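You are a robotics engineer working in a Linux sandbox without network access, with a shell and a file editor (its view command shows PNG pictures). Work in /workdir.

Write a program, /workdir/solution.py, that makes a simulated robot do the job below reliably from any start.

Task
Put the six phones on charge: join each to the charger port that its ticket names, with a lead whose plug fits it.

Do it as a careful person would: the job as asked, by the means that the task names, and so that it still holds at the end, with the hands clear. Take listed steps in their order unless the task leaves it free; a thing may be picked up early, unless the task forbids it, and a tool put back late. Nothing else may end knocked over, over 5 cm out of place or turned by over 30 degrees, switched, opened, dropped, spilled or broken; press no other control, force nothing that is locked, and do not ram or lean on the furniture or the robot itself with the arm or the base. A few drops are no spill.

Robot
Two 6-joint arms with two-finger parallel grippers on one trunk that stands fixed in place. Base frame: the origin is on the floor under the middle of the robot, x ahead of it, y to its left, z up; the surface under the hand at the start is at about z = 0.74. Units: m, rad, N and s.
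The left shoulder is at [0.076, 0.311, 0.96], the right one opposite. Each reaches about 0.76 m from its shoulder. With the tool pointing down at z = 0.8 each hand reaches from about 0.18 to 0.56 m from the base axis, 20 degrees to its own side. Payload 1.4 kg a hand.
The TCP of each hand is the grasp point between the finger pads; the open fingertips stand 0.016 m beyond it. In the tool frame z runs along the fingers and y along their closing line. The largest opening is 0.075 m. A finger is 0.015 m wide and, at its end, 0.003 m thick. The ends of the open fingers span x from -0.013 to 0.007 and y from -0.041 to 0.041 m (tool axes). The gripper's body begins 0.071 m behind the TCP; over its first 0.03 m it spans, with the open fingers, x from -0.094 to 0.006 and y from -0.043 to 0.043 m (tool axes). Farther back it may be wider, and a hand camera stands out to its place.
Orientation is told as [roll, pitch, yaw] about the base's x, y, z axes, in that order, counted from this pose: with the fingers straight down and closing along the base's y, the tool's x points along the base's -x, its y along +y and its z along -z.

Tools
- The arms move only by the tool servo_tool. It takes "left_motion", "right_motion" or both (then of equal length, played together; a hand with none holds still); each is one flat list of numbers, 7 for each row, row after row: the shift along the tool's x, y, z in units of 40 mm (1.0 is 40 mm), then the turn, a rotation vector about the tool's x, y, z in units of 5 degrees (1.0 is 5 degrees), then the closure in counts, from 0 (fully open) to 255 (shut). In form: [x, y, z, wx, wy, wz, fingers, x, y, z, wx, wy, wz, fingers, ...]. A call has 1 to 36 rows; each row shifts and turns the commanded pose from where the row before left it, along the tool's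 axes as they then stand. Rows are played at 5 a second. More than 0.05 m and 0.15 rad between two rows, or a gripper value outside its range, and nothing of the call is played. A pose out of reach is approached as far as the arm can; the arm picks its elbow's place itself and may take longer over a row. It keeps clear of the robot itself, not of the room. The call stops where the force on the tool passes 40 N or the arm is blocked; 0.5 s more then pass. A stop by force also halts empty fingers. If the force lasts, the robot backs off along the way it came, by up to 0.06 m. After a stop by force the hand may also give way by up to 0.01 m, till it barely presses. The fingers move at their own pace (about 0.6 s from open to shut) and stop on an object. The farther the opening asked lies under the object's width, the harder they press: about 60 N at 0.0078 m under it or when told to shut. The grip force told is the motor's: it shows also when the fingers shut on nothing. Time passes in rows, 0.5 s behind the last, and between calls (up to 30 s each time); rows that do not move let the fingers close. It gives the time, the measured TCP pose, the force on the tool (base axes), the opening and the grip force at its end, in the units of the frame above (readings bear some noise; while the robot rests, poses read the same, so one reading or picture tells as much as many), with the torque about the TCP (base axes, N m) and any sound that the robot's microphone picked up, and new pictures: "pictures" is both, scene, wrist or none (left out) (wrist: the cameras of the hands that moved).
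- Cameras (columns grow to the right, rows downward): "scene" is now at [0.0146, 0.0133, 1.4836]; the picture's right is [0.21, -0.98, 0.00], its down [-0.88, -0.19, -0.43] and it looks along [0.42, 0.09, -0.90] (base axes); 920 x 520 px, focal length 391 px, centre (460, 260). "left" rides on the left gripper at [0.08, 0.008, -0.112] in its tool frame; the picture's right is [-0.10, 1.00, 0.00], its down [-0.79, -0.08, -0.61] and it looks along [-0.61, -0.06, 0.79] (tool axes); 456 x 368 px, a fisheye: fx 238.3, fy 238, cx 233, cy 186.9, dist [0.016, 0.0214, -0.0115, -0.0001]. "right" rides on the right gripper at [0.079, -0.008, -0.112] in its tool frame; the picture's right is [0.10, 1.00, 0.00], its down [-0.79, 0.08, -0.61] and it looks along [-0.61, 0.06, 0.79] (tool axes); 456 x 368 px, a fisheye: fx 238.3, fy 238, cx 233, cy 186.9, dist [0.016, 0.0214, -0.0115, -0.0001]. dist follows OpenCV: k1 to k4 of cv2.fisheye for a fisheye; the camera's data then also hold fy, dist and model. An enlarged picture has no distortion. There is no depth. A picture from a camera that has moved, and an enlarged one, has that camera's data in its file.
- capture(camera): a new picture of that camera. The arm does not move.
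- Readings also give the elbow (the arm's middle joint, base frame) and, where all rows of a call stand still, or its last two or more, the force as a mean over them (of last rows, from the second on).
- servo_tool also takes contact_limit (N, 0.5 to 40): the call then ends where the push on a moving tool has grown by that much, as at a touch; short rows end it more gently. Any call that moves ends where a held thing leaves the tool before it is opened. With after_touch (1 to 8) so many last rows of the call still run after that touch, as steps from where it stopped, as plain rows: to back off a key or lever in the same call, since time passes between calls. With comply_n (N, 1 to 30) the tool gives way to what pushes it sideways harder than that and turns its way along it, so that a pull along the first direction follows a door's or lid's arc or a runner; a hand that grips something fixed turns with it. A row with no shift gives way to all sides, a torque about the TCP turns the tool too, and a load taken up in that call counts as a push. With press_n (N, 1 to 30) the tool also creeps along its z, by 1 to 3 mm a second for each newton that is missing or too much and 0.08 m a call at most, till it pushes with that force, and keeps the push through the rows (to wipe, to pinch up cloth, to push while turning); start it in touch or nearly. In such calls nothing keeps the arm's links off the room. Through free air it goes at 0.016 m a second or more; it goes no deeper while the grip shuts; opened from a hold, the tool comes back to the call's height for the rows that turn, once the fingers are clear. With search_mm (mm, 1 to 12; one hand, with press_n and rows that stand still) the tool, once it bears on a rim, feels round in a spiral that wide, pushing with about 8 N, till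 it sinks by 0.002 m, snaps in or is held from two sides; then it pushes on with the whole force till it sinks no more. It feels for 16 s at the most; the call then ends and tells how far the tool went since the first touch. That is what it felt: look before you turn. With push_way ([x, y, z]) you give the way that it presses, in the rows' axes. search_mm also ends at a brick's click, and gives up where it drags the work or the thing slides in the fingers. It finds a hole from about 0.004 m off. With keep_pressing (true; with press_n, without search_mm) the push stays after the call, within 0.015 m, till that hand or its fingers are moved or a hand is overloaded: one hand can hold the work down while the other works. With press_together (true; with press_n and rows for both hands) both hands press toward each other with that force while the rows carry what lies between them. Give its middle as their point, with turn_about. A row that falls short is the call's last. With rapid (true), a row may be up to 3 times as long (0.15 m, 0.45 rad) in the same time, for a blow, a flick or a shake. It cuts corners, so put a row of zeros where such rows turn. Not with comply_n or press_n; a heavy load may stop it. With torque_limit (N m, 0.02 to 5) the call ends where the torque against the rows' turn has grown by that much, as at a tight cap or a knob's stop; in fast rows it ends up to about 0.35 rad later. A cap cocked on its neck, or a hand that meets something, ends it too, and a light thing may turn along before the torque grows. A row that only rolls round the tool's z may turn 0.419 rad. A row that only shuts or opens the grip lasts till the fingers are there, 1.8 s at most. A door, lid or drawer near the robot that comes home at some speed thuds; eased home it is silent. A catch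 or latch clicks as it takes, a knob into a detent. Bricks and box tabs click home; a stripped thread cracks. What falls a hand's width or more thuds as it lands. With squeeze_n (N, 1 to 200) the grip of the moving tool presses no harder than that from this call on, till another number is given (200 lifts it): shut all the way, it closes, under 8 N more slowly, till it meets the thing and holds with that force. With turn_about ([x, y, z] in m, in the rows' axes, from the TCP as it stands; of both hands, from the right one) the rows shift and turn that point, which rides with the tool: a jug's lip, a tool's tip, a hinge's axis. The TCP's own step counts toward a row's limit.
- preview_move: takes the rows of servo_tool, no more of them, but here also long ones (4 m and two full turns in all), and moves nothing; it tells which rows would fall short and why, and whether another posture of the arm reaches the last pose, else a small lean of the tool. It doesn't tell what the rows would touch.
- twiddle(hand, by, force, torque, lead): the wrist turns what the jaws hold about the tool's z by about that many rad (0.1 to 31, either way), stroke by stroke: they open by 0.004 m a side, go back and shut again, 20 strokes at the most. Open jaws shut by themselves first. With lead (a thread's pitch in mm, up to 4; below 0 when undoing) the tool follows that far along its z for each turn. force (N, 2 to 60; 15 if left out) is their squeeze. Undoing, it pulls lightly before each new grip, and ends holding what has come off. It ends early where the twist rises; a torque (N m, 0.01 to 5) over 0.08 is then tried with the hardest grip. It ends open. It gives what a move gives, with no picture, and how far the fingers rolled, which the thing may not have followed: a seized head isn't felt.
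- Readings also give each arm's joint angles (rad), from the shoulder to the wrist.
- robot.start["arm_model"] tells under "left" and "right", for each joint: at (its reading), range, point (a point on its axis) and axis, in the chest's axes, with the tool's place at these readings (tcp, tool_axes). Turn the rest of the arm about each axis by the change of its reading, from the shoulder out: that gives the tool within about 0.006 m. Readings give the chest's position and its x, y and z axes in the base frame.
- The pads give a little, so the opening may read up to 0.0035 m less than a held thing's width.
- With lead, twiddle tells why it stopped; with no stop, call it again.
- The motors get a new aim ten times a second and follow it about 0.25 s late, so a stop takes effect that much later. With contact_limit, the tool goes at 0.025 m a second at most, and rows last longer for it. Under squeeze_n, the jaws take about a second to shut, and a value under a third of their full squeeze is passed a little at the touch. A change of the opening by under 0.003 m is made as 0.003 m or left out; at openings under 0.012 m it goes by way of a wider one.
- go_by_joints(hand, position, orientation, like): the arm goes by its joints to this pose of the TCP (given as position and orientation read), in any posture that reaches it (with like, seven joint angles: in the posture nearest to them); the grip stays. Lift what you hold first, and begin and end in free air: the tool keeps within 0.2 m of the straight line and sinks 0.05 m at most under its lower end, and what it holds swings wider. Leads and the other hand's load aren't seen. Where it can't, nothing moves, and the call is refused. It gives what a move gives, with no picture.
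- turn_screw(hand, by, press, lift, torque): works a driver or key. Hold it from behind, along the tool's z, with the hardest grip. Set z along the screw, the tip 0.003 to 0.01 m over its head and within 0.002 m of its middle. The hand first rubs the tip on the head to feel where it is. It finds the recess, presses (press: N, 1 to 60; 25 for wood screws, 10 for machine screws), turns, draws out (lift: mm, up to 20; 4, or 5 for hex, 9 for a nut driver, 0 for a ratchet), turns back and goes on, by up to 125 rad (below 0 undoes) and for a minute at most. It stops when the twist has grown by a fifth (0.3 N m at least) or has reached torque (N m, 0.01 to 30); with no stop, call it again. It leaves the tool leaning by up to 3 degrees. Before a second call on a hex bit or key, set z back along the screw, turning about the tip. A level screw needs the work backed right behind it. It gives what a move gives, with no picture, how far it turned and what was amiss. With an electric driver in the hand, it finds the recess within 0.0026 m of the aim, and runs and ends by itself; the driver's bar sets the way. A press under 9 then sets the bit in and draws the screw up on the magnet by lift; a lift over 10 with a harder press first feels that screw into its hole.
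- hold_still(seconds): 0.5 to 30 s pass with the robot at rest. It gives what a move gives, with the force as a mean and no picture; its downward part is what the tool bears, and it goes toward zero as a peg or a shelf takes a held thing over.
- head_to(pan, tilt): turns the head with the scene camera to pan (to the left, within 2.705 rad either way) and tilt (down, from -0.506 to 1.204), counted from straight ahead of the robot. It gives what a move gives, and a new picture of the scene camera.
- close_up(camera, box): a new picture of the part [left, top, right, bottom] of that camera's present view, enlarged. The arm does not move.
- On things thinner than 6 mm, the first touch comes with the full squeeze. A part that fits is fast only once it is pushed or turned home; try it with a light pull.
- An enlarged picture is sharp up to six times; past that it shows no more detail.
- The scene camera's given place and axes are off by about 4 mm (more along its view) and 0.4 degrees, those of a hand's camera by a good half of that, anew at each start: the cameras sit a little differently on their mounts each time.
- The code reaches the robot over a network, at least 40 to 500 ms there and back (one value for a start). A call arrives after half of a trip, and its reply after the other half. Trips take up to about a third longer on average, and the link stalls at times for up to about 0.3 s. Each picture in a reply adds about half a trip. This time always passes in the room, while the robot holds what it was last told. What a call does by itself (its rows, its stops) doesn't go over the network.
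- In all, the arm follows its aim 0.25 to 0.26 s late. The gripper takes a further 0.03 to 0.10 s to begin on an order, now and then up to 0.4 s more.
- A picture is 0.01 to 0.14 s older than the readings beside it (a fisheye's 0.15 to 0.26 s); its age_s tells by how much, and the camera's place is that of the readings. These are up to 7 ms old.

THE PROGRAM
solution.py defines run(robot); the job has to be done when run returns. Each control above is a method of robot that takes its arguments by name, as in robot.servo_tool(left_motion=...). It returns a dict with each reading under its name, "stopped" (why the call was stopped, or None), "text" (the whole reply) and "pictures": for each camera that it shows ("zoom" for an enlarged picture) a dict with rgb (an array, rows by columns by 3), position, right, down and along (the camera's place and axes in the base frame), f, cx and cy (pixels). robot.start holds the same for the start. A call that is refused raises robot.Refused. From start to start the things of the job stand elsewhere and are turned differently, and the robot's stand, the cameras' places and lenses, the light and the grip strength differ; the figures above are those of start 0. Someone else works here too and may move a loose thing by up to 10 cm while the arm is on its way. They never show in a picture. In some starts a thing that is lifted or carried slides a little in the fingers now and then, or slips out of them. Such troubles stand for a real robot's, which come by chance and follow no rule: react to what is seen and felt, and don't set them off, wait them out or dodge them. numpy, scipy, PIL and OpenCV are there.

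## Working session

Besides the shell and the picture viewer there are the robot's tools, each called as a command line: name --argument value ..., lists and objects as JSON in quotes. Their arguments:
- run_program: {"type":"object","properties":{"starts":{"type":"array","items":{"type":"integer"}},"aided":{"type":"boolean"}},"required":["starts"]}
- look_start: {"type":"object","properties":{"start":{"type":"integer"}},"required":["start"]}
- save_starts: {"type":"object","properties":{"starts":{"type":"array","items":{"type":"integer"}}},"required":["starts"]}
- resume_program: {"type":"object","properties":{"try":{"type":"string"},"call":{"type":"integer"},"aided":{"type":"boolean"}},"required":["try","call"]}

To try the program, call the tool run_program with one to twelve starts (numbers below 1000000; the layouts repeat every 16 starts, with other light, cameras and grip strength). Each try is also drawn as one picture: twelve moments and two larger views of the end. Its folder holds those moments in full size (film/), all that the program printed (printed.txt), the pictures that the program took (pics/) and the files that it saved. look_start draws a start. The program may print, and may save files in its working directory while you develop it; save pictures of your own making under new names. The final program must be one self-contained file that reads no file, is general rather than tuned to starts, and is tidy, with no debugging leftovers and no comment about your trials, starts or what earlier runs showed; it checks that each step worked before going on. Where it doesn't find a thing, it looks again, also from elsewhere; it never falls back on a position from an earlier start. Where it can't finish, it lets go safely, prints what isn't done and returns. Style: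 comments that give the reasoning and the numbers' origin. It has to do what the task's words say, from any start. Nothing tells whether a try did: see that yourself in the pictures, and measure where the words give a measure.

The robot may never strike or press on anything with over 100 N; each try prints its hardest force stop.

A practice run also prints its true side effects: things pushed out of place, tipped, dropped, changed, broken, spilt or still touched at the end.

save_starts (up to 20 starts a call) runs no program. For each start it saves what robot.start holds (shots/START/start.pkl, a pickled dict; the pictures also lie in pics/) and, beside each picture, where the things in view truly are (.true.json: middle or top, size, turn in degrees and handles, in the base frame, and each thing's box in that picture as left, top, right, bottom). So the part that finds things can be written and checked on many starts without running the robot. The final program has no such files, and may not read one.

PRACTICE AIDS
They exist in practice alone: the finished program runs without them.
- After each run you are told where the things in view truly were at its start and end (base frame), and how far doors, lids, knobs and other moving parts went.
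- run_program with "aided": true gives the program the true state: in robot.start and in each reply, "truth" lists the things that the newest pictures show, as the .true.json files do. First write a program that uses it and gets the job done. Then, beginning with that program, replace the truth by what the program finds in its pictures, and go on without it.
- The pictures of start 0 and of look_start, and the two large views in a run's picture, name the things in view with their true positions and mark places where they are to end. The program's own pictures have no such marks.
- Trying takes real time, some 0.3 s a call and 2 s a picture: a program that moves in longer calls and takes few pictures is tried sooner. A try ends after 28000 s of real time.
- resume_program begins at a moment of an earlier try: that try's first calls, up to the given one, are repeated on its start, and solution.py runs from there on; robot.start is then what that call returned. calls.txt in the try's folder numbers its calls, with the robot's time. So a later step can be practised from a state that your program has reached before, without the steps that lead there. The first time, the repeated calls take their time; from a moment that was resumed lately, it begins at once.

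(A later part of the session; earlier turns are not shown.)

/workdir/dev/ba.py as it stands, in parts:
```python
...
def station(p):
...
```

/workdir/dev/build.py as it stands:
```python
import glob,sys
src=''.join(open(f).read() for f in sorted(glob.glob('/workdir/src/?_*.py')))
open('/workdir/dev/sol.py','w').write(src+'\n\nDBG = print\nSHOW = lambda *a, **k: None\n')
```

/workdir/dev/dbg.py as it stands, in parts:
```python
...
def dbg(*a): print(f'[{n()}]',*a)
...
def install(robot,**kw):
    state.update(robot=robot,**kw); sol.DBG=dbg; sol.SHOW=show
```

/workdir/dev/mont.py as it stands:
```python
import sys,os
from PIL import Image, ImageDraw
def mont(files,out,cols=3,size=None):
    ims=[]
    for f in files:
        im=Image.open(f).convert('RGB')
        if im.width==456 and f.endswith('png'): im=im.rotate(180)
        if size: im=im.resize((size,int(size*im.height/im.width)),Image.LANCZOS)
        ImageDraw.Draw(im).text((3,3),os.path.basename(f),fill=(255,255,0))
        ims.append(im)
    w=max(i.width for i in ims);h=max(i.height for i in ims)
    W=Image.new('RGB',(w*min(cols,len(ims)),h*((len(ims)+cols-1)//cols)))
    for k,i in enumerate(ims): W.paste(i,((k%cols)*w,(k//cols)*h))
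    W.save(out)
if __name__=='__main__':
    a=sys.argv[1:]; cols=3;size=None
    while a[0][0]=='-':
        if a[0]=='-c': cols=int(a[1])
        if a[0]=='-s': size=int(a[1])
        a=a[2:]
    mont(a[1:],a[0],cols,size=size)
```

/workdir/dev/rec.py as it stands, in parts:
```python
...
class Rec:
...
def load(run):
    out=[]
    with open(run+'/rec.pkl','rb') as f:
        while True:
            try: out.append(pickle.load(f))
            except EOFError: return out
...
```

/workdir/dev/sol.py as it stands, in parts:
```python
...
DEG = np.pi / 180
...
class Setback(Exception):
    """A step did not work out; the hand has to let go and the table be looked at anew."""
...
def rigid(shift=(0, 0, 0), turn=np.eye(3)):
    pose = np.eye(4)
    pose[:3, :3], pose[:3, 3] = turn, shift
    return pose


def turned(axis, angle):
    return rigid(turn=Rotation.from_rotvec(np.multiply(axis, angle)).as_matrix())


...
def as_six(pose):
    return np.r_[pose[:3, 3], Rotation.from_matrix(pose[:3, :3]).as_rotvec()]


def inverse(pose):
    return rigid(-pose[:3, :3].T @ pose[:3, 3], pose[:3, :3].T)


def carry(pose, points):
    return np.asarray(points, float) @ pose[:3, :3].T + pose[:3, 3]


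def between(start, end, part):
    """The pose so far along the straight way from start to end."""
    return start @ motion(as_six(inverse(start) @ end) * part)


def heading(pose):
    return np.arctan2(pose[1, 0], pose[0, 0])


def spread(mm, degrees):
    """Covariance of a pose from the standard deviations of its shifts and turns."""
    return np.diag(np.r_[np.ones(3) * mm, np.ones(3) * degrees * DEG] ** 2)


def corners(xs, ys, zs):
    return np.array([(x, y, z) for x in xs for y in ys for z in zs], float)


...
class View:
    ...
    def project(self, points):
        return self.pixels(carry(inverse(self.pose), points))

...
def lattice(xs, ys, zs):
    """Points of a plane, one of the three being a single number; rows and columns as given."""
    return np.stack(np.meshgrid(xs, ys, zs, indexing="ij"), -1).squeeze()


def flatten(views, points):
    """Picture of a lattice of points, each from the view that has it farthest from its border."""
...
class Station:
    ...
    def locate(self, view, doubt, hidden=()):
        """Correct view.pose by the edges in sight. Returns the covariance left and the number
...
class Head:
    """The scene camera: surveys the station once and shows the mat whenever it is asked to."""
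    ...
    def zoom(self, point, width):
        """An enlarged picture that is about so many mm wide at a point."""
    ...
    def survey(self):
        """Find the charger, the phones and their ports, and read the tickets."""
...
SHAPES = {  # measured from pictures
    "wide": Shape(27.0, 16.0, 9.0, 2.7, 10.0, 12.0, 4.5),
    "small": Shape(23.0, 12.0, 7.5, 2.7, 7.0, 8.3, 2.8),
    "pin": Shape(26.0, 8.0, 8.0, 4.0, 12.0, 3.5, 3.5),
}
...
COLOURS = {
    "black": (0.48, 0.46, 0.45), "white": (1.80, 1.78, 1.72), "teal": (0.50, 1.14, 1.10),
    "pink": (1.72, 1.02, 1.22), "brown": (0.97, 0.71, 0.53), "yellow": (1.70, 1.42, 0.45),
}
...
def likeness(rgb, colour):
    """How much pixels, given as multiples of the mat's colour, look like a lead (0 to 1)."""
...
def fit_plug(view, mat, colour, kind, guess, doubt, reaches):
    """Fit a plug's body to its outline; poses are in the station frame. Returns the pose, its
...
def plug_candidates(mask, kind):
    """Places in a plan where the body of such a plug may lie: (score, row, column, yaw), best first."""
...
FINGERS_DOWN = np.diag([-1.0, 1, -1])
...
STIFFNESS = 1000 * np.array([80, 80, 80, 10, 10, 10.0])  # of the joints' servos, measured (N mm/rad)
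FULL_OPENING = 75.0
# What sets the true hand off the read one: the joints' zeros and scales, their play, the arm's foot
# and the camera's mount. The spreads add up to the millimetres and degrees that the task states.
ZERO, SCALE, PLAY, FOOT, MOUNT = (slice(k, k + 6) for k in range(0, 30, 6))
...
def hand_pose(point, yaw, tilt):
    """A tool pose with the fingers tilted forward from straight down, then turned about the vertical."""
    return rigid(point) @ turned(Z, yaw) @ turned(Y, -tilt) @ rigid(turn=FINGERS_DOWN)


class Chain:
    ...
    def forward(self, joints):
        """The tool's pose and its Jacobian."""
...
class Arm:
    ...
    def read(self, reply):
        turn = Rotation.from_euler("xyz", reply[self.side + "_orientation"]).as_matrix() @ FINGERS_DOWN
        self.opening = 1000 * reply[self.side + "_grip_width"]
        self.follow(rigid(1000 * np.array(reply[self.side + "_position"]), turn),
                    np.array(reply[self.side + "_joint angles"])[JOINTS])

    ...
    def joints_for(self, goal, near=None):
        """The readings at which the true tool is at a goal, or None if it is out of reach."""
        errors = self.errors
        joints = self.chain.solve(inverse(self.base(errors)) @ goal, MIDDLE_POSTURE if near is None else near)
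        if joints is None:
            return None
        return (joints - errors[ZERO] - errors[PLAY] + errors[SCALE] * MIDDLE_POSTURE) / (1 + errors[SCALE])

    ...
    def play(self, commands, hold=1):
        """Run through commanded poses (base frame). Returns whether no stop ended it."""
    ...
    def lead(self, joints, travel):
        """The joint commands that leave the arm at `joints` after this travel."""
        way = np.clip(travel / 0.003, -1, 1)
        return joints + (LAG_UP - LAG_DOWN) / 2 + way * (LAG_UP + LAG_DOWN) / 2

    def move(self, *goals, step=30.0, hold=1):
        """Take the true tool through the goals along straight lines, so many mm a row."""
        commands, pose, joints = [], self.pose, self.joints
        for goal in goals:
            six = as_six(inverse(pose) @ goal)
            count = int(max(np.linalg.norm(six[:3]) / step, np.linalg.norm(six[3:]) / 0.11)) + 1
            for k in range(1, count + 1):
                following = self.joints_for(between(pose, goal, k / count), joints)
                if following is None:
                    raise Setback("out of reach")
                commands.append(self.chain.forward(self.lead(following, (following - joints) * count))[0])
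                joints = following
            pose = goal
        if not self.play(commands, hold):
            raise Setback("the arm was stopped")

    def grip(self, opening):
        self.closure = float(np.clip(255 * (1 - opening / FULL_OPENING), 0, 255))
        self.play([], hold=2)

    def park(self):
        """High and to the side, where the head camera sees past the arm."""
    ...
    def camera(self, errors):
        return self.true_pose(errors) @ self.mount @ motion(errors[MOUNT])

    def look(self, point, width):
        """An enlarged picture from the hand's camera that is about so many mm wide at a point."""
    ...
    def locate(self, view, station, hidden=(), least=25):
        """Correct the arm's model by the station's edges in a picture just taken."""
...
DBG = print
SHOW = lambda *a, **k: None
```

View /workdir/v/a.png

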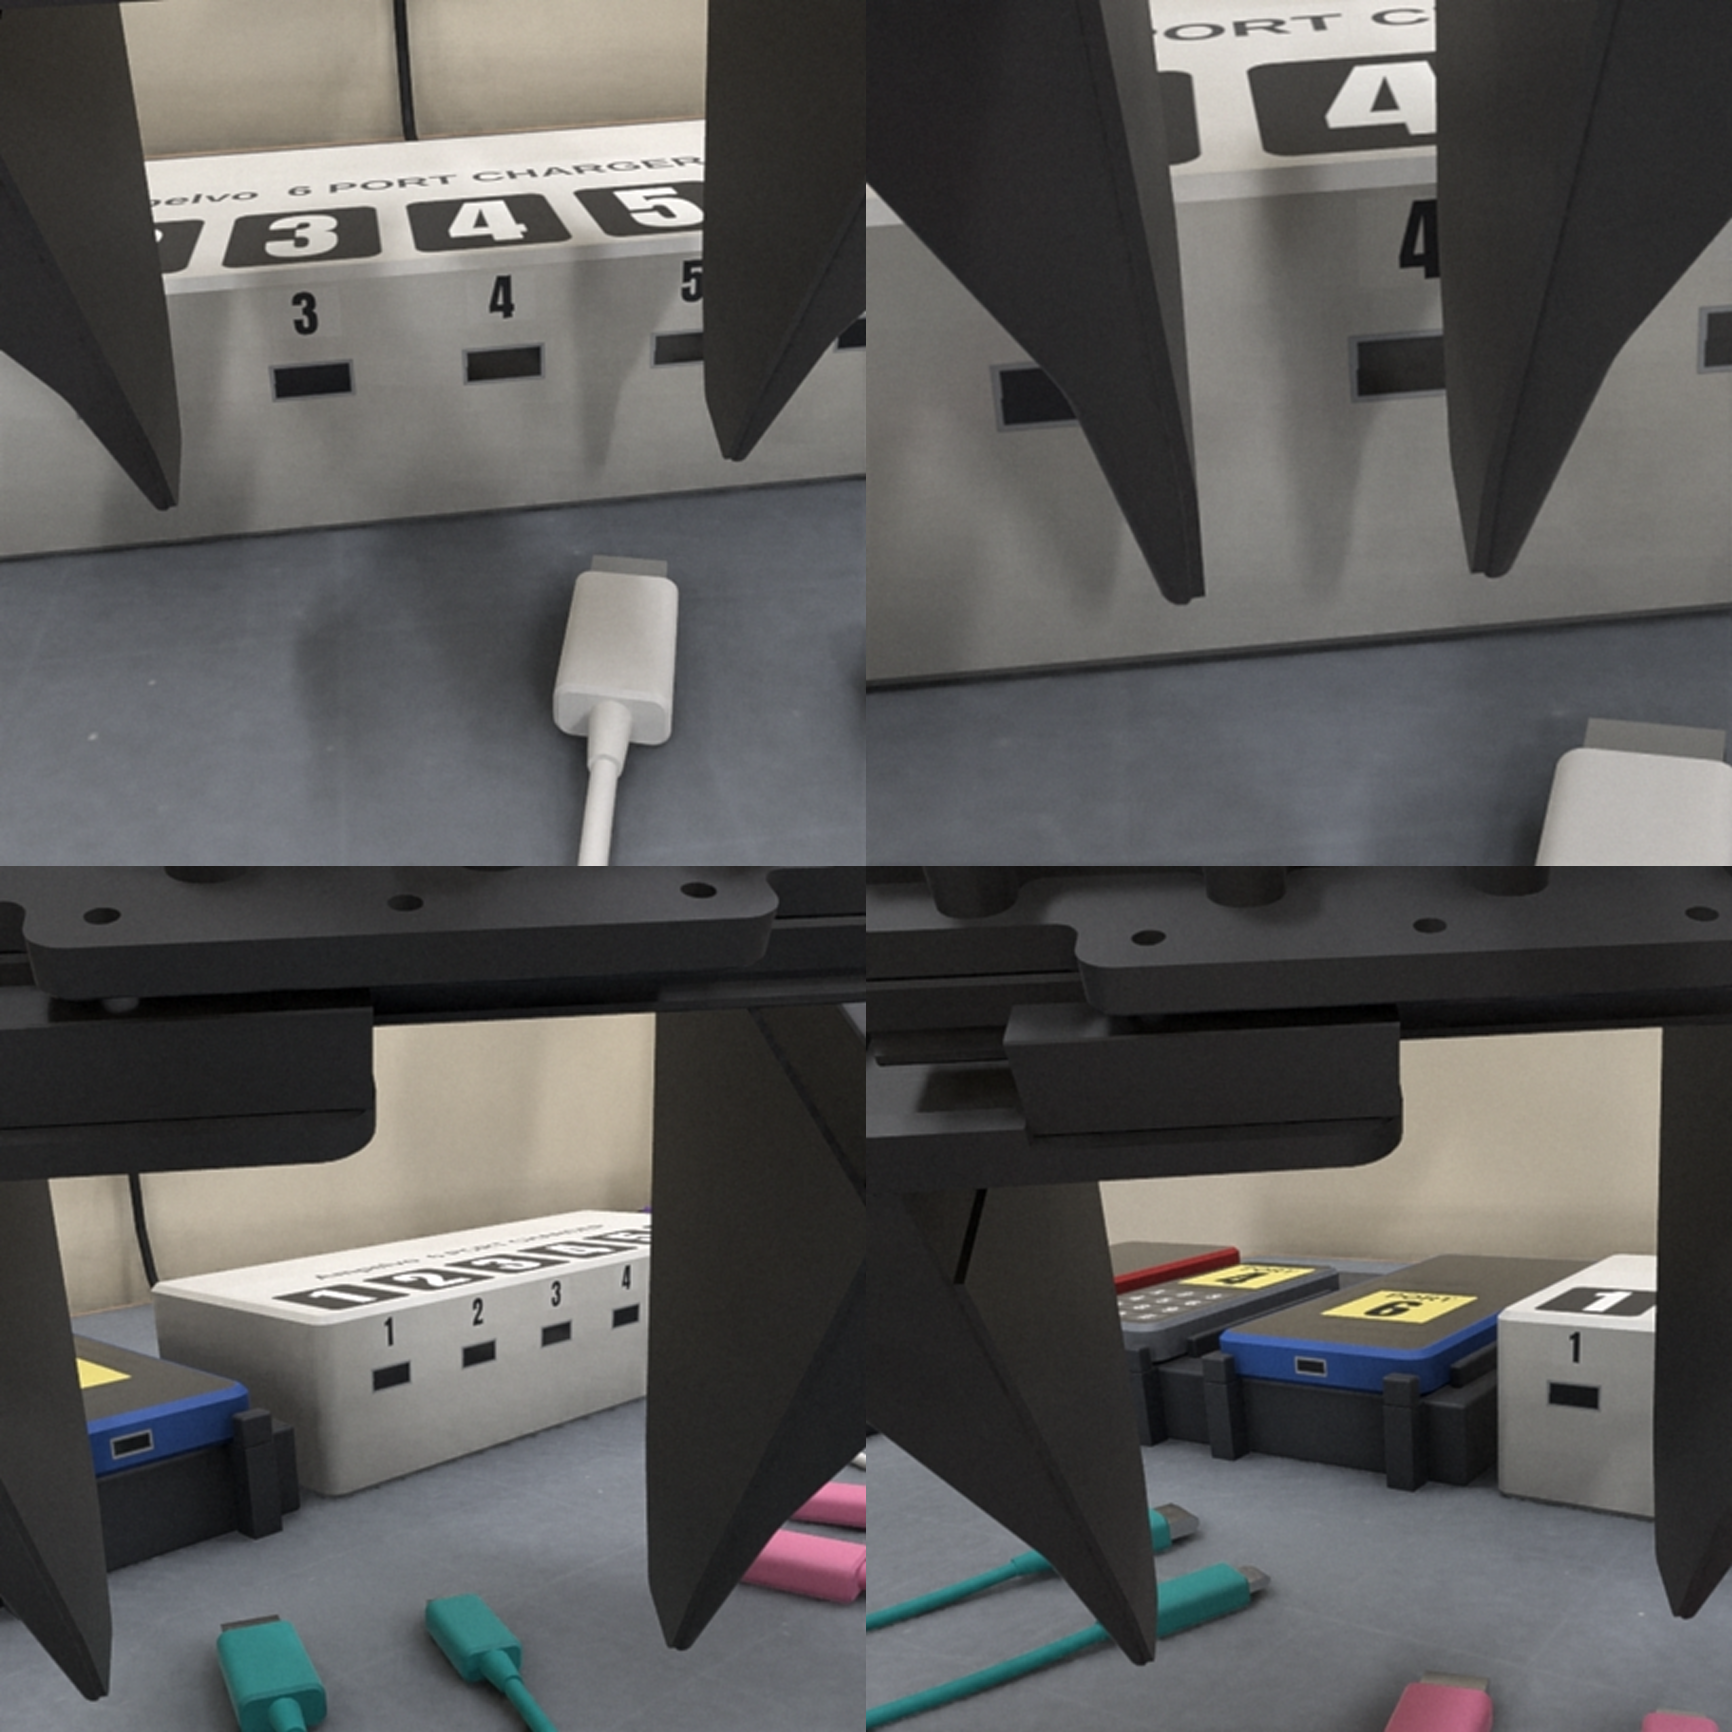

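```bash
cd /workdir && python3 - <<'EOF'
import re
p='src/e_arm.py'; s=open(p).read()
a=s.index('    def move(self'); b=s.index('    def grip(self')
s=s[:a]+'''    def move(self, *goals, speed=30.0, hold=3):
        """Take the true tool through the goals along straight lines, at about so many mm a row.
        It slows down towards the end, as the links ring after a sudden stop."""
        commands, pose, joints = [], self.pose, self.joints
        for goal in goals:
            six = as_six(inverse(pose) @ goal)
            count = int(max(np.linalg.norm(six[:3]) / speed, np.linalg.norm(six[3:]) / 0.11)) + 1
            parts = np.arange(1, count + 1) / count
            if goal is goals[-1]:
                parts = np.r_[parts[:-1], 1 - np.array([0.5, 0.2, 0.05, 0]) / count]
            for part, share in zip(parts, np.diff(parts, prepend=0)):
                following = self.joints_for(between(pose, goal, part), joints)
                if following is None:
                    raise Setback("out of reach")
                commands.append(self.chain.forward(self.lead(following, (following - joints) / share))[0])
                joints = following
            pose = goal
        if not self.play(commands, hold):
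            raise Setback("the arm was stopped")

    def press(self, goal, point, forces, hold=2):
        """Lean on something at a point of the tool with one force after the other. Each joint is
        commanded past the goal by what its soft servo needs for its share of the force."""
        joints = self.joints_for(goal, self.joints)
        if joints is None:
            raise Setback("out of reach")
        pose, jacobian = self.chain.forward(joints)
        loads = np.asarray(forces) @ self.foot[:3, :3]
        torques = np.hstack([loads, np.cross(pose[:3, :3] @ point, loads)]) @ jacobian
        led = self.lead(joints, joints - self.joints)
        return self.play([self.chain.forward(led + torque / STIFFNESS)[0] for torque in torques], hold)

'''+s[b:]
s+='''
    def find_fingertips(self, view):
        """Correct the camera's mount by where the dark fingertips end before a light ground."""
        misses, slopes = [], []
        for sign in (1, -1):
            tip = np.array([1.0, sign * (self.opening / 2 + 1.5), FINGERTIP])
            down = np.cross(Y, tip - self.mount[:3, 3]) * -1
            down /= np.linalg.norm(down)
            grid = lattice(np.arange(-14, 9, 0.1), np.arange(-11, 11, 0.1), 0)
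            points = tip + grid[..., :1] * down + grid[..., 1:2] * Y
            grey = flatten([view], carry(self.pose, points)).mean(2)
            dark = cv2.morphologyEx((grey < np.percentile(grey, [3, 70]).mean()).astype(np.uint8),
                                    cv2.MORPH_OPEN, np.ones((12, 12)))
            labels, _ = ndimage.label(dark)
            if not labels[0].any():
                return False
            rows, columns = np.nonzero(labels == np.bincount(labels[0])[1:].argmax() + 1)
            end = columns[rows > rows.max() - 10]
            SHOW('image', 'tip', np.dstack([grey] * 3) + 40 * (labels > 0)[..., None] * X)
            if rows.max() > len(grey) - 10 or not 20 < np.ptp(end) < 60:  # the end is 3 mm thick
                return False
            found = points[rows.max(), int(end.mean())]
            for way in (down, Y):
                across = np.cross(np.cross(tip - self.mount[:3, 3], way), tip - self.mount[:3, 3])
                across /= np.linalg.norm(across)
                misses.append(across @ (tip - found))
                lever, across = carry(inverse(self.mount), tip), across @ self.mount[:3, :3]
                slopes.append(np.r_[np.zeros(MOUNT.start), across, np.cross(lever, across)])
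        slopes = np.array(slopes)
        gain = self.doubt @ slopes.T @ np.linalg.inv(slopes @ self.doubt @ slopes.T + 0.15 ** 2 * np.eye(4))
        self.errors, self.doubt = self.errors + gain @ misses, self.doubt - gain @ slopes @ self.doubt
        DBG('tips', self.side, np.array(misses), 'mount', self.errors[MOUNT][:3], self.errors[MOUNT][3:] / DEG)
        return True
'''
s=s.replace("FULL_OPENING = 75.0\n","FULL_OPENING = 75.0\nFINGERTIP = 16.0  # beyond the TCP\n")
open(p,'w').write(s)
EOF
cat > src/f_table.py <<'EOF'


# ---------------------------------------------------------------- what lies on the mat

class Plug:
    def __init__(self, colour, kind, pose):
        self.colour, self.kind, self.shape, self.pose = colour, kind, SHAPES[kind], pose

    @property
    def middle(self):
        return carry(self.pose, self.shape.middle)

    def __str__(self):
        return f"{self.colour} {self.kind} plug"


class Table:
    """The mat as the head camera sees it now: a plan of 1 mm cells with a mask for each lead."""

    PLAN = lattice(np.arange(-400.0, -4), np.arange(-560.0, 560), 5)

    def __init__(self, head, spots):
        self.views = [head.zoom((x, y, 0), 460) for x, y in spots]
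        image = flatten(self.views, self.PLAN)
        shown = image.any(2)
        self.mat = np.median(image[150:, 200:-200][shown[150:, 200:-200]], axis=0)
        self.masks = {colour: (likeness(image / self.mat, colour) * shown).astype(np.float32) for colour in COLOURS}
        for port in head.station.phones:  # the cradles are as dark as a lead
            self.masks["black"][(self.PLAN[..., 0] > -13) & (np.abs(self.PLAN[..., 1] - port.place[1]) < 55)] = 0

    def sightings(self, colour, kind):
        """Where such a plug may lie, with how well its outline fits there."""
        shape, found = SHAPES[kind], []
        for score, row, column, yaw in plug_candidates(self.masks[colour], kind)[:3]:
            middle = self.PLAN[row, column] * (1, 1, 0) + Z * shape.height / 2
            view = max(self.views, key=lambda v: np.minimum(v.project(middle), v.size - v.project(middle)).min())
            fits = [fit_plug(view, self.mat, colour, kind, rigid(middle) @ turned(Z, yaw) @ rigid(X * shift - shape.middle),
                             spread((3, 1.5, 0.3), (3, 2, 6)), (3, 2, 1, 1)) for shift in (-4, 0, 4)]
            pose, _, share = max(fits, key=lambda fit: fit[2])
            found.append((share + 0.5 * score, Plug(colour, kind, pose)))
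        return found

    def plugs(self, colour, kinds):
        """The loose plugs of a lead: at most a wide one and one for a phone."""
        found = sorted((pair for kind in kinds for pair in self.sightings(colour, kind)), key=lambda pair: -pair[0])
        DBG(colour, [(p.kind, round(float(q), 2), p.middle[:2].round().tolist(), round(heading(p.pose) / DEG)) for q, p in found[:5]])
        taken = []
        for quality, plug in found:
            if quality > 0.8 and all((plug.kind == "wide") != (other.kind == "wide")
                                     and np.linalg.norm(plug.middle - other.middle) > 9 for other in taken):
                taken.append(plug)
        return taken
EOF
cat > src/g_hand.py <<'EOF'


# ---------------------------------------------------------------- handling a plug

TILT = 30 * DEG  # forward, so that the hand reaches the ports and its fingers clear the charger's top
CLEAR = 110.0    # height of the TCP on its way across the table
GRIP_AT = 0.6    # where the fingertips take a plug's body, as a share of its length from the front


def grasp_pose(plug):
    """The tool pose with the fingertips on the mat on either side of a plug."""
    spot = carry(plug.pose, -GRIP_AT * plug.shape.length * X) * (1, 1, 0)
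    return hand_pose(spot, heading(plug.pose), TILT) @ rigid(-FINGERTIP * Z)


def raised(pose, height):
    return rigid(Z * (height - pose[2, 3])) @ pose


class Hand(Arm):
    """An arm at work: picks a plug off the mat, keeps track of how it sits, and plugs it in."""

    def __init__(self, robot, side):
        super().__init__(robot, side)
        self.station = None
        self.mat = None   # the mat's colour in this hand's camera
        self.plug = None  # what the fingers hold, its pose in the camera's frame

    def calibrate(self, head):
        """Look at the station from all round, so that the filter learns the arm's errors."""
        self.station, self.foot = head.station, head.correction
        sign = self.sign
        self.move(hand_pose((-150, sign * 200, 130), 0, TILT), hand_pose((-100, sign * 20, 75), 0, TILT))
        self.locate(self.look((10, 0, 40), 260), self.station)
        self.move(hand_pose((-50, 0, 56), 0, TILT))
        self.locate(self.look((0, 0, 35), 240), self.station)
        view = self.look(carry(self.pose, (0, 0, 10)), 110)
        self.locate(view, self.station)
        self.find_fingertips(view)
        for place, yaw, aim in (((-60, 250, 60), 0, 250), ((-140, 200, 60), -35, 60), ((-130, 60, 60), 35, 170)):
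            self.move(hand_pose(np.multiply(place, (1, sign, 1)), sign * yaw * DEG, TILT))
            view = self.look((10, sign * aim, 35), 240)
            self.locate(view, self.station)
        ground = carry(self.pose @ rigid(turn=FINGERS_DOWN) @ turned(Y, TILT), lattice(np.arange(10, 60), np.arange(-25, 25), 0))
        self.mat = np.median(flatten([view], ground * (1, 1, 0)).reshape(-1, 3), axis=0)
        DBG('mat', self.mat)

    def withdraw(self):
        if self.pose[2, 3] < CLEAR:
            self.move(raised(self.pose, CLEAR), hold=0)
        self.park()

    def pick(self, plug):
        shape = plug.shape
        goal = grasp_pose(plug)
        self.closure = 255 * (1 - (shape.width + 14) / FULL_OPENING)
        self.move(raised(goal, CLEAR), rigid(-12 * plug.pose[:3, 0]) @ raised(goal, 52))
        self.locate(self.look(plug.middle + (40, 0, 30), 260), self.station)
        for doubt, reaches in (((3, 3, 1.2), (6, 4, 2, 1, 0.6)), ((1.5, 1.5, 1), (2.5, 1.5, 1, 0.6))):
            view = self.look(plug.middle, 70)
            pose, _, share = fit_plug(view, self.mat, plug.colour, plug.kind, plug.pose, spread(doubt, (3, 3, 5)), reaches)
            DBG('see', plug, 'share %.2f' % share, as_six(inverse(plug.pose) @ pose) / np.r_[1, 1, 1, [DEG] * 3])
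            if share < 0.4:
                raise Setback(f"the {plug} is not where it was seen")
            plug.pose = pose
            goal = grasp_pose(plug)
            self.move(raised(goal, 30))
        self.move(rigid(-2 * Z) @ goal, speed=8, hold=0)
        self.press(rigid(-2 * Z) @ goal, FINGERTIP * Z, [-2 * Z])
        DBG('down', as_six(inverse(goal) @ self.pose) / np.r_[1, 1, 1, [DEG] * 3], 'z', self.pose[2, 3])
        self.grip(0)
        DBG('grip', self.opening)
        self.look(plug.middle, 55)
        if abs(self.opening - (shape.width - 1.1)) > 1.5:
            self.grip(shape.width + 10)
            raise Setback(f"the fingers closed on something else than the {plug}")
        # The pads turn the plug into line with them and to their middle; the mat keeps it level.
        hand = self.pose
        along = carry(inverse(hand), plug.pose[:3, 3])
        lying = rigid(along * (1, 0, 1)) @ inverse(hand_pose((0, 0, 0), 0, np.arcsin(hand[2, 0] * -1)))
        self.plug = Plug(plug.colour, plug.kind, inverse(self.camera(self.errors)) @ hand @ lying)
        self.sitting = spread((2, 0.4, 1.2), (2, 2, 1))
        self.move(raised(hand, 40), raised(hand, CLEAR), hold=0)

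    def held(self):
        """The held plug's pose in the station frame."""
        return self.camera(self.errors) @ self.plug.pose

    def holding_at(self, pose):
        """The tool pose that puts the held plug at a pose."""
        return pose @ inverse(self.held()) @ self.pose

    def measure(self, view, reaches):
        guess = self.held()
        doubt = self.sitting + spread((0.3, 0.1, 0.2), (0.3, 0.5, 0.2))
        pose, self.sitting, share = fit_plug(view, self.mat, self.plug.colour, self.plug.kind, guess, doubt, reaches)
        DBG('in hand share %.2f' % share, as_six(inverse(guess) @ pose) / np.r_[1, 1, 1, [DEG] * 3], 'sd', np.sqrt(np.diag(self.sitting)) / np.r_[1, 1, 1, [DEG] * 3])
        self.plug.pose = inverse(view.pose) @ pose

    def tip(self, port):
        """Where the held plug's tip is, counted from a port's mouth."""
        return carry(self.held(), self.plug.shape.tip * X) - port.place

    def sight(self, port, width):
        shape = self.plug.shape
        view = self.look(port.place if width > 100 else carry(self.held(), (-5, 0, 3)), width)
        pose = self.held()
        solids = [carry(pose, corners((-shape.length - 15, 1), np.array([-1, 1]) * (shape.width / 2 + 1), np.array([-1, 1]) * (shape.height / 2 + 0.3))), carry(pose, shape.metal)]
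        self.locate(view, self.station, solids, least=8)
        return view

    def insert(self, port):
        shape = self.plug.shape

        def goal(x, y=0.0, z=0.0):
            return self.holding_at(rigid(port.place + (x - shape.tip, y, z)))

        stage = hand_pose((-150, port.place[1], 70), 0, 10 * DEG)
        self.move(raised(stage, CLEAR), stage)
        self.measure(self.look(carry(self.held(), shape.middle), 45), (4, 2.5, 1.5, 0.8, 0.5))
        self.move(goal(-45, 0, 25), goal(-15, 0, 2))
        self.sight(port, 230)
        for attempt in range(5):
            self.move(goal(-4), speed=6)
            self.measure(self.sight(port, 70), (1.5, 0.8, 0.5))
            for _ in range(8):
                DBG('aim', self.tip(port))
                if np.abs(self.tip(port)[1:]).max() < 0.5:
                    break
                self.move(goal(-3), hold=1)
            for x in (-1, 1.5, 4):
                self.move(goal(x), hold=1)
                DBG('creep', x, self.tip(port))
            self.measure(self.sight(port, 70), (1.5, 0.8, 0.5))
            DBG('touch', self.tip(port))
            point = carry(inverse(self.pose) @ self.held(), shape.tip * X)
            last = 0
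            for force in (3, 6, 9, 12, 15, 17):
                ok = self.press(goal(self.tip(port)[0] + 3), point, np.outer(np.linspace(last, force, 3)[1:], X))
                last = force
                DBG('push', force, self.tip(port), self.robot.last.get('sound'))
                if not ok:
                    break
            if ok:
                self.press(goal(self.tip(port)[0] - 0.3 * last), point, np.outer(np.linspace(last, 0, 5), X))
            DBG('eased', self.tip(port))
            self.measure(self.sight(port, 70), (1.5, 0.8, 0.5))
            DBG('RESULT', self.plug, attempt, self.tip(port), 'short by %.1f' % (shape.tip - self.tip(port)[0]))
            if self.tip(port)[0] > shape.tip - 2.5:
                break
        else:
            raise Setback(f"the {self.plug} does not go into {port.name}")
        self.grip(shape.width + 8)
        self.plug = None
        self.move(rigid((-8, 0, 30)) @ self.pose, speed=10)
        self.look(port.place, 90)
EOF
cat > solution.py <<'EOF'
import sys,time; sys.path.insert(0,'/workdir/dev')
from sol import *
from rec import Rec
import dbg
def run(robot):
    robot=Rec(robot); dbg.install(robot); t0=time.time()
    hands=[Hand(robot,s) for s in ('left','right')]
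    for a in hands: a.park()
    h=Head(robot); h.survey()
    for a in hands: a.calibrate(h); a.withdraw()
    print('T',time.time()-t0)
    for col,kind,a,port in (('pink','small',hands[0],h.station.phones[2]),('black','pin',hands[0],h.station.phones[1]),('white','wide',hands[1],h.station.charger[0])):
        T=Table(h,[(-140,215),(-140,-215)])
        p=[p for p in T.plugs(col,list(SHAPES)) if p.kind==kind][0]
        try: a.pick(p); a.insert(port)
        except Setback as e: print('SETBACK',e); a.grip(30)
        a.withdraw(); print('T',time.time()-t0)
    Table(h,[(-140,215),(-140,-215)])
EOF
python3 dev/build.py && python3 -c "
import sys; sys.path.insert(0,'dev')
from rec import *
print(load('runs/015_start3')[8][2].keys()); print(load('runs/015_start3')[8][2]['text'])"
```

```text
dict_keys(['stopped', 'text', 'time', 'left_position', 'left_orientation', 'left_force', 'left_ft_torque', 'left_grip_width', 'left_grasp_force', 'left_joint angles', 'left_elbow', 'right_position', 'right_orientation', 'right_force', 'right_ft_torque', 'right_grip_width', 'right_grasp_force', 'right_joint angles', 'right_elbow', "left joints allow a turn about the tool's z of", 'chest position', 'chest axes', 'head pan, tilt', 'pictures'])
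time: 11.0
left_position: [0.4379, 0.0352, 0.8158]
left_orientation: [-0.003, -0.527, -0.005]
left_force: [-4.1, 4.4, 0.6]
left_ft_torque: [-0.04, 0.0, -0.07]
left_grip_width: 0.0749
left_grasp_force: 0.2
left_joint angles: [0.672, 0.625, 0.0, 1.707, 0.379, 1.885, 0.595]
left_elbow: [0.1958, 0.192, 1.174]
right_position: [0.2523, -0.5035, 0.9984]
right_orientation: [-0.009, 0.003, -0.007]
right_force: [2.3, -1.4, 0.9]
right_ft_torque: [-0.04, 0.03, -0.05]
right_grip_width: 0.0749
right_grasp_force: 0.0
right_joint angles: [-0.707, 0.152, 0.0, 1.59, 1.398, 1.58, -0.7]
right_elbow: [0.1049, -0.339, 1.221]
left joints allow a turn about the tool's z of: [2.793, -1.396]
chest position: [-0.0001, -0.0001, 0.9598]
chest axes: [[1.0, 0.0, 0.0], [0.0, 1.0, 0.0], [0.0, 0.0, 1.0]]
head pan, tilt: [0.002, 0.948]
```

run_program --starts '[3]'

```text
start 3: the program crashed; ended at 224 s after 155 calls; force stops 0; side effects: none; picture: runs/021_start3/film.png
truly, at the start (base frame, m): white lead middle [0.354, 0.02, 0.744]; white wide plug middle [0.498, -0.008, 0.744], turned -109.0 degrees; white small plug middle [0.477, -0.046, 0.744], turned -106.0 degrees; black lead middle [0.358, 0.369, 0.742]; black wide plug middle [0.498, 0.394, 0.744], turned -88.0 degrees; black pin plug middle [0.504, 0.352, 0.744], turned -88.0 degrees; yellow lead middle [0.301, -0.305, 0.742]; yellow wide plug middle [0.407, -0.209, 0.744], turned -56.0 degrees; yellow small plug middle [0.431, -0.244, 0.744], turned -56.0 degrees; teal lead middle [0.331, 0.234, 0.742]; teal wide plug middle [0.469, 0.198, 0.744], turned -113.0 degrees; teal small plug middle [0.453, 0.159, 0.744], turned -113.0 degrees; pink lead middle [0.296, 0.034, 0.743]; pink wide plug middle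 [0.428, 0.087, 0.744], turned -77.0 degrees; pink small plug middle [0.44, 0.049, 0.744], turned -76.0 degrees; brown lead middle [0.261, -0.032, 0.742]
truly, at the end (base frame, m): white lead middle [0.357, 0.029, 0.744]; white wide plug middle [0.498, -0.008, 0.744], turned -109.0 degrees; white small plug middle [0.477, -0.046, 0.744], turned -107.0 degrees; black lead middle [0.358, 0.369, 0.742]; black wide plug middle [0.498, 0.394, 0.744], turned -88.0 degrees; black pin plug middle [0.504, 0.352, 0.744], turned -88.0 degrees; yellow lead middle [0.301, -0.305, 0.742]; yellow wide plug middle [0.407, -0.209, 0.744], turned -56.0 degrees; yellow small plug middle [0.431, -0.244, 0.744], turned -56.0 degrees; teal lead middle [0.331, 0.234, 0.742]; teal wide plug middle [0.469, 0.198, 0.744], turned -113.0 degrees; teal small plug middle [0.453, 0.159, 0.744], turned -113.0 degrees; pink lead middle [0.358, 0.124, 0.744]; pink wide plug middle [0.438, 0.095, 0.744], turned -138.0 degrees; pink small plug middle [0.51, 0.18, 0.745], turned -70.0 degrees; brown lead middle [0.296, 0.005, 0.742]
ne
[128] eased [-3.56  0.8  -3.27]
[129] locate left at [-35. 169.  37.] n 28 share 1.00 d [-0.17  0.06 -0.27] [0.01 0.04 0.  ] sig [1.12 0.78 1.01]
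[129] in hand share 0.57 [ 0.06 -0.01 -0.04 -0.02  0.02  0.01] sd [1.19 0.17 0.43 0.82 0.66 0.37]
[129] RESULT pink small plug 3 [-4.58  0.95 -3.81] short by 11.6
[131] locate left at [-36. 168.  40.] n 14 share 0.78 d [-0.55  0.3  -0.64] [0.05 0.1  0.02] sig [1.11 0.86 1.02]
[131] in hand share 0.55 [ 0.06 -0.01 -0.05  0.01  0.04 -0.01] sd [1.18 0.17 0.42 0.81 0.66 0.37]
[131] aim [-5.54  0.78 -0.98]
[132] aim [-4.54  1.63 -1.71]
[133] aim [-4.86 -0.11 -0.84]
[134] aim [-4.54  1.29 -1.22]
[135] aim [-4.7   0.15 -0.97]
[136] aim [-4.49  0.96 -1.27]
[137] aim [-4.53  0.06 -0.89]
[138] aim [-4.22  1.18 -0.9 ]
[140] creep -1 [-4.19  1.55 -1.68]
[141] creep 1.5 [-4.39  0.97 -2.75]
[142] creep 4 [-3.92  1.69 -3.9 ]
[143] locate left at [-34. 169.  38.] n 24 share 1.00 d [ 0.02 -0.79  0.1 ] [-0.06 -0.03 -0.09] sig [1.18 1.12 1.11]
[143] in hand share 0.56 [ 0.08 -0.01 -0.01  0.01 -0.01  0.01] sd [1.17 0.17 0.42 0.81 0.65 0.37]
[143] touch [-4.21  1.3  -3.43]
[144] push 3 [-2.8   0.88 -1.68] None
[145] push 6 [-1.76  1.02 -1.39] None
[146] push 9 [-1.24  1.11 -1.25] None
[147] push 12 [-0.53  1.28 -0.93] None
[148] push 15 [ 0.1   1.51 -0.38] None
[149] stopped: stopped in row 4 (left hand): the arm was blocked; the commanded pose is now the measured one
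[149] push 17 [-2.85  1.14 -2.71] None
[149] eased [-2.85  1.14 -2.71]
[150] locate left at [-34. 169.  38.] n 23 share 1.00 d [-0.41 -0.39 -0.39] [-0.02  0.07 -0.06] sig [1.11 0.83 1.  ]
[150] in hand share 0.57 [ 0.07 -0.01 -0.04 -0.01  0.02  0.01] sd [1.16 0.17 0.42 0.81 0.65 0.37]
[150] RESULT pink small plug 4 [-4.2   1.31 -3.52] short by 11.2
SETBACK the pink small plug does not go into phone 3 from the left
T 140.10751342773438
[155] black [('wide', 1.37, [-47.0, 372.0], 1), ('small', 1.24, [-43.0, 330.0], 1), ('pin', 1.01, [-50.0, 330.0], 7), ('pin', 0.96, [-38.0, 331.0], -1), ('pin', 0.92, [-191.0, 370.0], 179)]
Traceback (most recent call last):
  File "solution.py", line 14, in run
    p=[p for p in T.plugs(col,list(SHAPES)) if p.kind==kind][0]
      ~~~~~~~~~~~~~~~~~~~~~~~~~~~~~~~~~~~~~~~~~~~~~~~~~~~~~~^^^
IndexError: list index out of range
```

```bash
cd /workdir && head -75 runs/021_start3/printed.txt | cut -c1-190; ls runs/021_start3/ov | tr '\n' ' '
```

```text
[9] locate left at [-98.  26.  74.] n 186 share 0.99 d [3.98 3.64 0.74] [ 3.57  0.16 -2.81] sig [13.28 14.42 14.1 ]
[11] locate left at [-55.  -2.  56.] n 187 share 0.97 d [-2.03 -2.52 -0.23] [ 0.14  0.1  -0.3 ] sig [1.88 1.9  2.46]
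[12] locate left at [-55.  -3.  57.] n 139 share 0.99 d [ 0.2 -0.1  0.2] [-0.03 -0.07  0.  ] sig [0.26 0.21 0.27]
[14] locate left at [-62. 247.  62.] n 80 share 1.00 d [-3.21 -3.5   1.4 ] [-0.48 -0.07 -0.3 ] sig [3.81 4.02 4.1 ]
[16] locate left at [-135.  201.   63.] n 241 share 1.00 d [3.23 2.45 0.59] [ 0.25 -0.29  0.34] sig [2.53 1.94 1.79]
[18] locate left at [-134.   63.   60.] n 117 share 1.00 d [0.67 1.34 0.17] [-0.17 -0.06  0.37] sig [1.78 1.87 1.19]
[18] mat [ 99.17  92.97 100.82]
[22] locate right at [-99. -29.  71.] n 171 share 0.94 d [ 1.88 -7.76 -4.01] [ 2.23  0.16 -3.5 ] sig [13.51 14.72 14.33]
[24] locate right at [-53.   2.  55.] n 195 share 1.00 d [-1.88  2.68 -0.34] [0.04 0.   0.18] sig [2.05 2.01 3.1 ]
[25] locate right at [-53.   2.  56.] n 140 share 1.00 d [0.06 0.01 0.04] [ 0.01 -0.04  0.  ] sig [0.26 0.24 0.31]
[27] locate right at [ -60. -248.   66.] n 78 share 1.00 d [-0.46  2.14  5.16] [ 0.38 -0.42 -0.  ] sig [3.6  3.66 4.01]
[29] locate right at [-136. -201.   63.] n 246 share 1.00 d [ 1.16 -2.24 -0.42] [-0.35 -0.11 -0.14] sig [2.42 2.03 1.79]
[31] locate right at [-134.  -63.   59.] n 126 share 1.00 d [ 0.73 -2.37 -0.46] [ 0.09  0.02 -0.33] sig [1.83 2.01 1.26]
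[31] mat [ 94.15  99.85 103.73]
T 28.151472330093384
[35] pink [('wide', 1.43, [-117.0, 66.0], 13), ('small', 1.42, [-104.0, 28.0], 14), ('pin', 0.89, [-106.0, 30.0], 14), ('pin', 0.77, [-114.0, 63.0], 13), ('small', 0.75, [-114.0, 67.0], 25)]
[37] locate left at [-123.   24.   54.] n 185 share 0.98 d [0.86 0.47 0.51] [-0.06 -0.08 -0.01] sig [1.22 1.32 1.21]
[38] see pink small plug share 0.90 [-2.3  -0.06  0.65 -0.29  3.7  -0.42]
[40] see pink small plug share 0.90 [-0.17  1.85  0.39 -0.86  1.32 -0.12]
[43] down [ 0.43 -0.77 -3.64 -0.01  0.28  0.3 ] z 16.797229492160795
[44] grip 11.0
[48] in hand share 0.52 [-1.44 -0.79 -0.55 -0.01  3.75  1.08] sd [1.47 0.23 0.54 1.58 0.88 0.67]
[50] locate left at [-50. 164.  40.] n 152 share 0.99 d [-0.66 -1.64  0.23] [-0.03 -0.01 -0.2 ] sig [1.39 1.21 1.26]
[52] locate left at [-37. 167.  39.] n 24 share 1.00 d [ 0.03 -0.46  0.04] [-0.02 -0.03 -0.05] sig [1.25 0.96 1.22]
[52] in hand share 0.53 [ 0.07 -0.05  0.03 -0.02  0.21  0.08] sd [1.43 0.21 0.51 1.33 0.77 0.55]
[52] aim [-7.22 -0.55 -2.3 ]
[53] aim [-5.18 -0.85 -0.84]
[54] aim [-4.98 -0.74 -0.84]
[55] aim [-4.98 -0.74 -0.84]
[56] aim [-4.98 -0.74 -0.84]
[57] aim [-4.98 -0.74 -0.84]
[58] aim [-4.88 -0.73 -0.84]
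[59] aim [-4.88 -0.62 -0.84]
[61] creep -1 [-4.69  0.44 -2.52]
[62] creep 1.5 [-4.8   0.51 -3.3 ]
[63] creep 4 [-2.68  0.22 -5.17]
[64] locate left at [-33. 168.  36.] n 25 share 1.00 d [-0.23 -0.02 -0.31] [ 0.01  0.05 -0.01] sig [1.22 0.86 1.17]
[64] in hand share 0.55 [ 0.05 -0.03 -0.    0.01 -0.01  0.03] sd [1.39 0.2  0.5  1.16 0.73 0.48]
[64] touch [-3.42  0.39 -5.54]
[65] push 3 [-1.82 -0.02 -3.84] None
[66] push 6 [-1.13  0.38 -2.72] None
[67] stopped: stopped in row 4 (left hand): the arm was blocked; the commanded pose is now the measured one
[67] push 9 [-2.59  0.21 -4.55] None
[67] eased [-2.59  0.21 -4.55]
[68] locate left at [-33. 168.  36.] n 26 share 1.00 d [-0.39  0.1  -0.49] [0.02 0.09 0.  ] sig [1.08 0.76 0.99]
[68] in hand share 0.55 [ 0.03 -0.03 -0.04 -0.01  0.01  0.02] sd [1.36 0.19 0.49 1.06 0.71 0.44]
[68] RESULT pink small plug 0 [-3.63  0.44 -5.44] short by 10.6
[70] locate left at [-36. 168.  40.] n 13 share 0.87 d [-0.87  0.21 -0.96] [0.05 0.17 0.  ] sig [1.15 0.65 1.1 ]
[70] in hand share 0.55 [ 0.04 -0.03 -0.07 -0.02  0.08  0.01] sd [1.34 0.19 0.48 1.   0.71 0.41]
[70] aim [-5.91  0.07 -1.17]
[71] aim [-5.21  0.55 -1.92]
[72] aim [-5.12 -0.18 -1.  ]
[73] aim [-5.17  0.52 -1.26]
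[74] aim [-5.24 -0.03 -1.15]
[75] aim [-5.11  0.87 -1.33]
[76] aim [-5.37 -0.47 -1.21]
[77] aim [-5.07  0.56 -1.21]
[79] creep -1 [-4.8   1.44 -1.74]
[80] creep 1.5 [-4.6   1.12 -2.54]
[81] creep 4 [-4.48  1.57 -3.97]
[82] locate left at [-34. 168.  37.] n 23 share 1.00 d [-0.01 -0.98  0.09] [-0.08 -0.03 -0.12] sig [1.19 1.11 1.13]
[82] in hand share 0.56 [ 0.09 -0.02  0.   -0.02 -0.04  0.01] sd [1.31 0.19 0.47 0.94 0.7  0.4 ]
[82] touch [-4.62  0.65 -3.87]
[83] push 3 [-3.45  0.14 -1.89] None
[84] push 6 [-2.61  0.47 -1.9 ] None
[85] push 9 [-2.1   0.64 -1.79] None
[86] push 12 [-1.26  0.85 -1.22] None
[87] push 15 [-0.53  1.11 -0.87] None
[88] stopped: stopped in row 4 (left hand): the arm was blocked; the commanded pose is now the measured one
[88] push 17 [-3.76  0.92 -3.25] None
[88] eased [-3.76  0.92 -3.25]
[89] locate left at [-35. 168.  37.] n 23 share 0.96 d [-0.51 -0.25 -0.52] [ 0.    0.1  -0.05] sig [1.15 0.84 1.04]
[89] in hand share 0.56 [ 0.08 -0.01 -0.02 -0.   -0.04  0.01] sd [1.29 0.18 0.46 0.91 0.69 0.39]
[89] RESULT pink small plug 1 [-5.18  0.74 -3.99] short by 12.2
[91] locate left at [-35. 168.  39.] n 13 share 0.81 d [-0.64  0.5  -0.78] [0.06 0.13 0.05] sig [1.01 0.61 0.92]
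0009a_loc.jpg 0011a_loc.jpg 0012a_loc.jpg 0014a_loc.jpg 0016a_loc.jpg 0018a_loc.jpg 0022a_loc.jpg 0024a_loc.jpg 0025a_loc.jpg 0027a_loc.jpg 0029a_loc.jpg 0031a_loc.jpg 0037a_loc.jpg 0038a_plug.jpg 0040a_plug.jpg 0048a_plug.jpg 0050a_loc.jpg 0052a_loc.jpg 0052a_plug.jpg 0064a_loc.jpg 0064a_plug.jpg 0068a_loc.jpg 0068a_plug.jpg 0070a_loc.jpg 0070a_plug.jpg 0082a_loc.jpg 0082a_plug.jpg 0089a_loc.jpg 0089a_plug.jpg 0091a_loc.jpg 0091a_plug.jpg 0103a_loc.jpg 0103a_plug.jpg 0109a_loc.jpg 0109a_plug.jpg 0111a_loc.jpg 0111a_plug.jpg 0123a_loc.jpg 0123a_plug.jpg 0129a_loc.jpg 0129a_plug.jpg 0131a_loc.jpg 0131a_plug.jpg 0143a_loc.jpg 0143a_plug.jpg 0150a_loc.jpg 0150a_plug.jpg 
```

```bash
cd /workdir && R=runs/021_start3; python3 dev/mont.py -c 4 v/a.png $R/ov/00{12a_loc,37a_loc,38a_plug,40a_plug}.jpg $R/pics/04[45]_zoom.png $R/ov/00{48a_plug,50a_loc,52a_loc,52a_plug,64a_loc,68a_loc,82a_loc}.jpg
```

```text
(no output)
```

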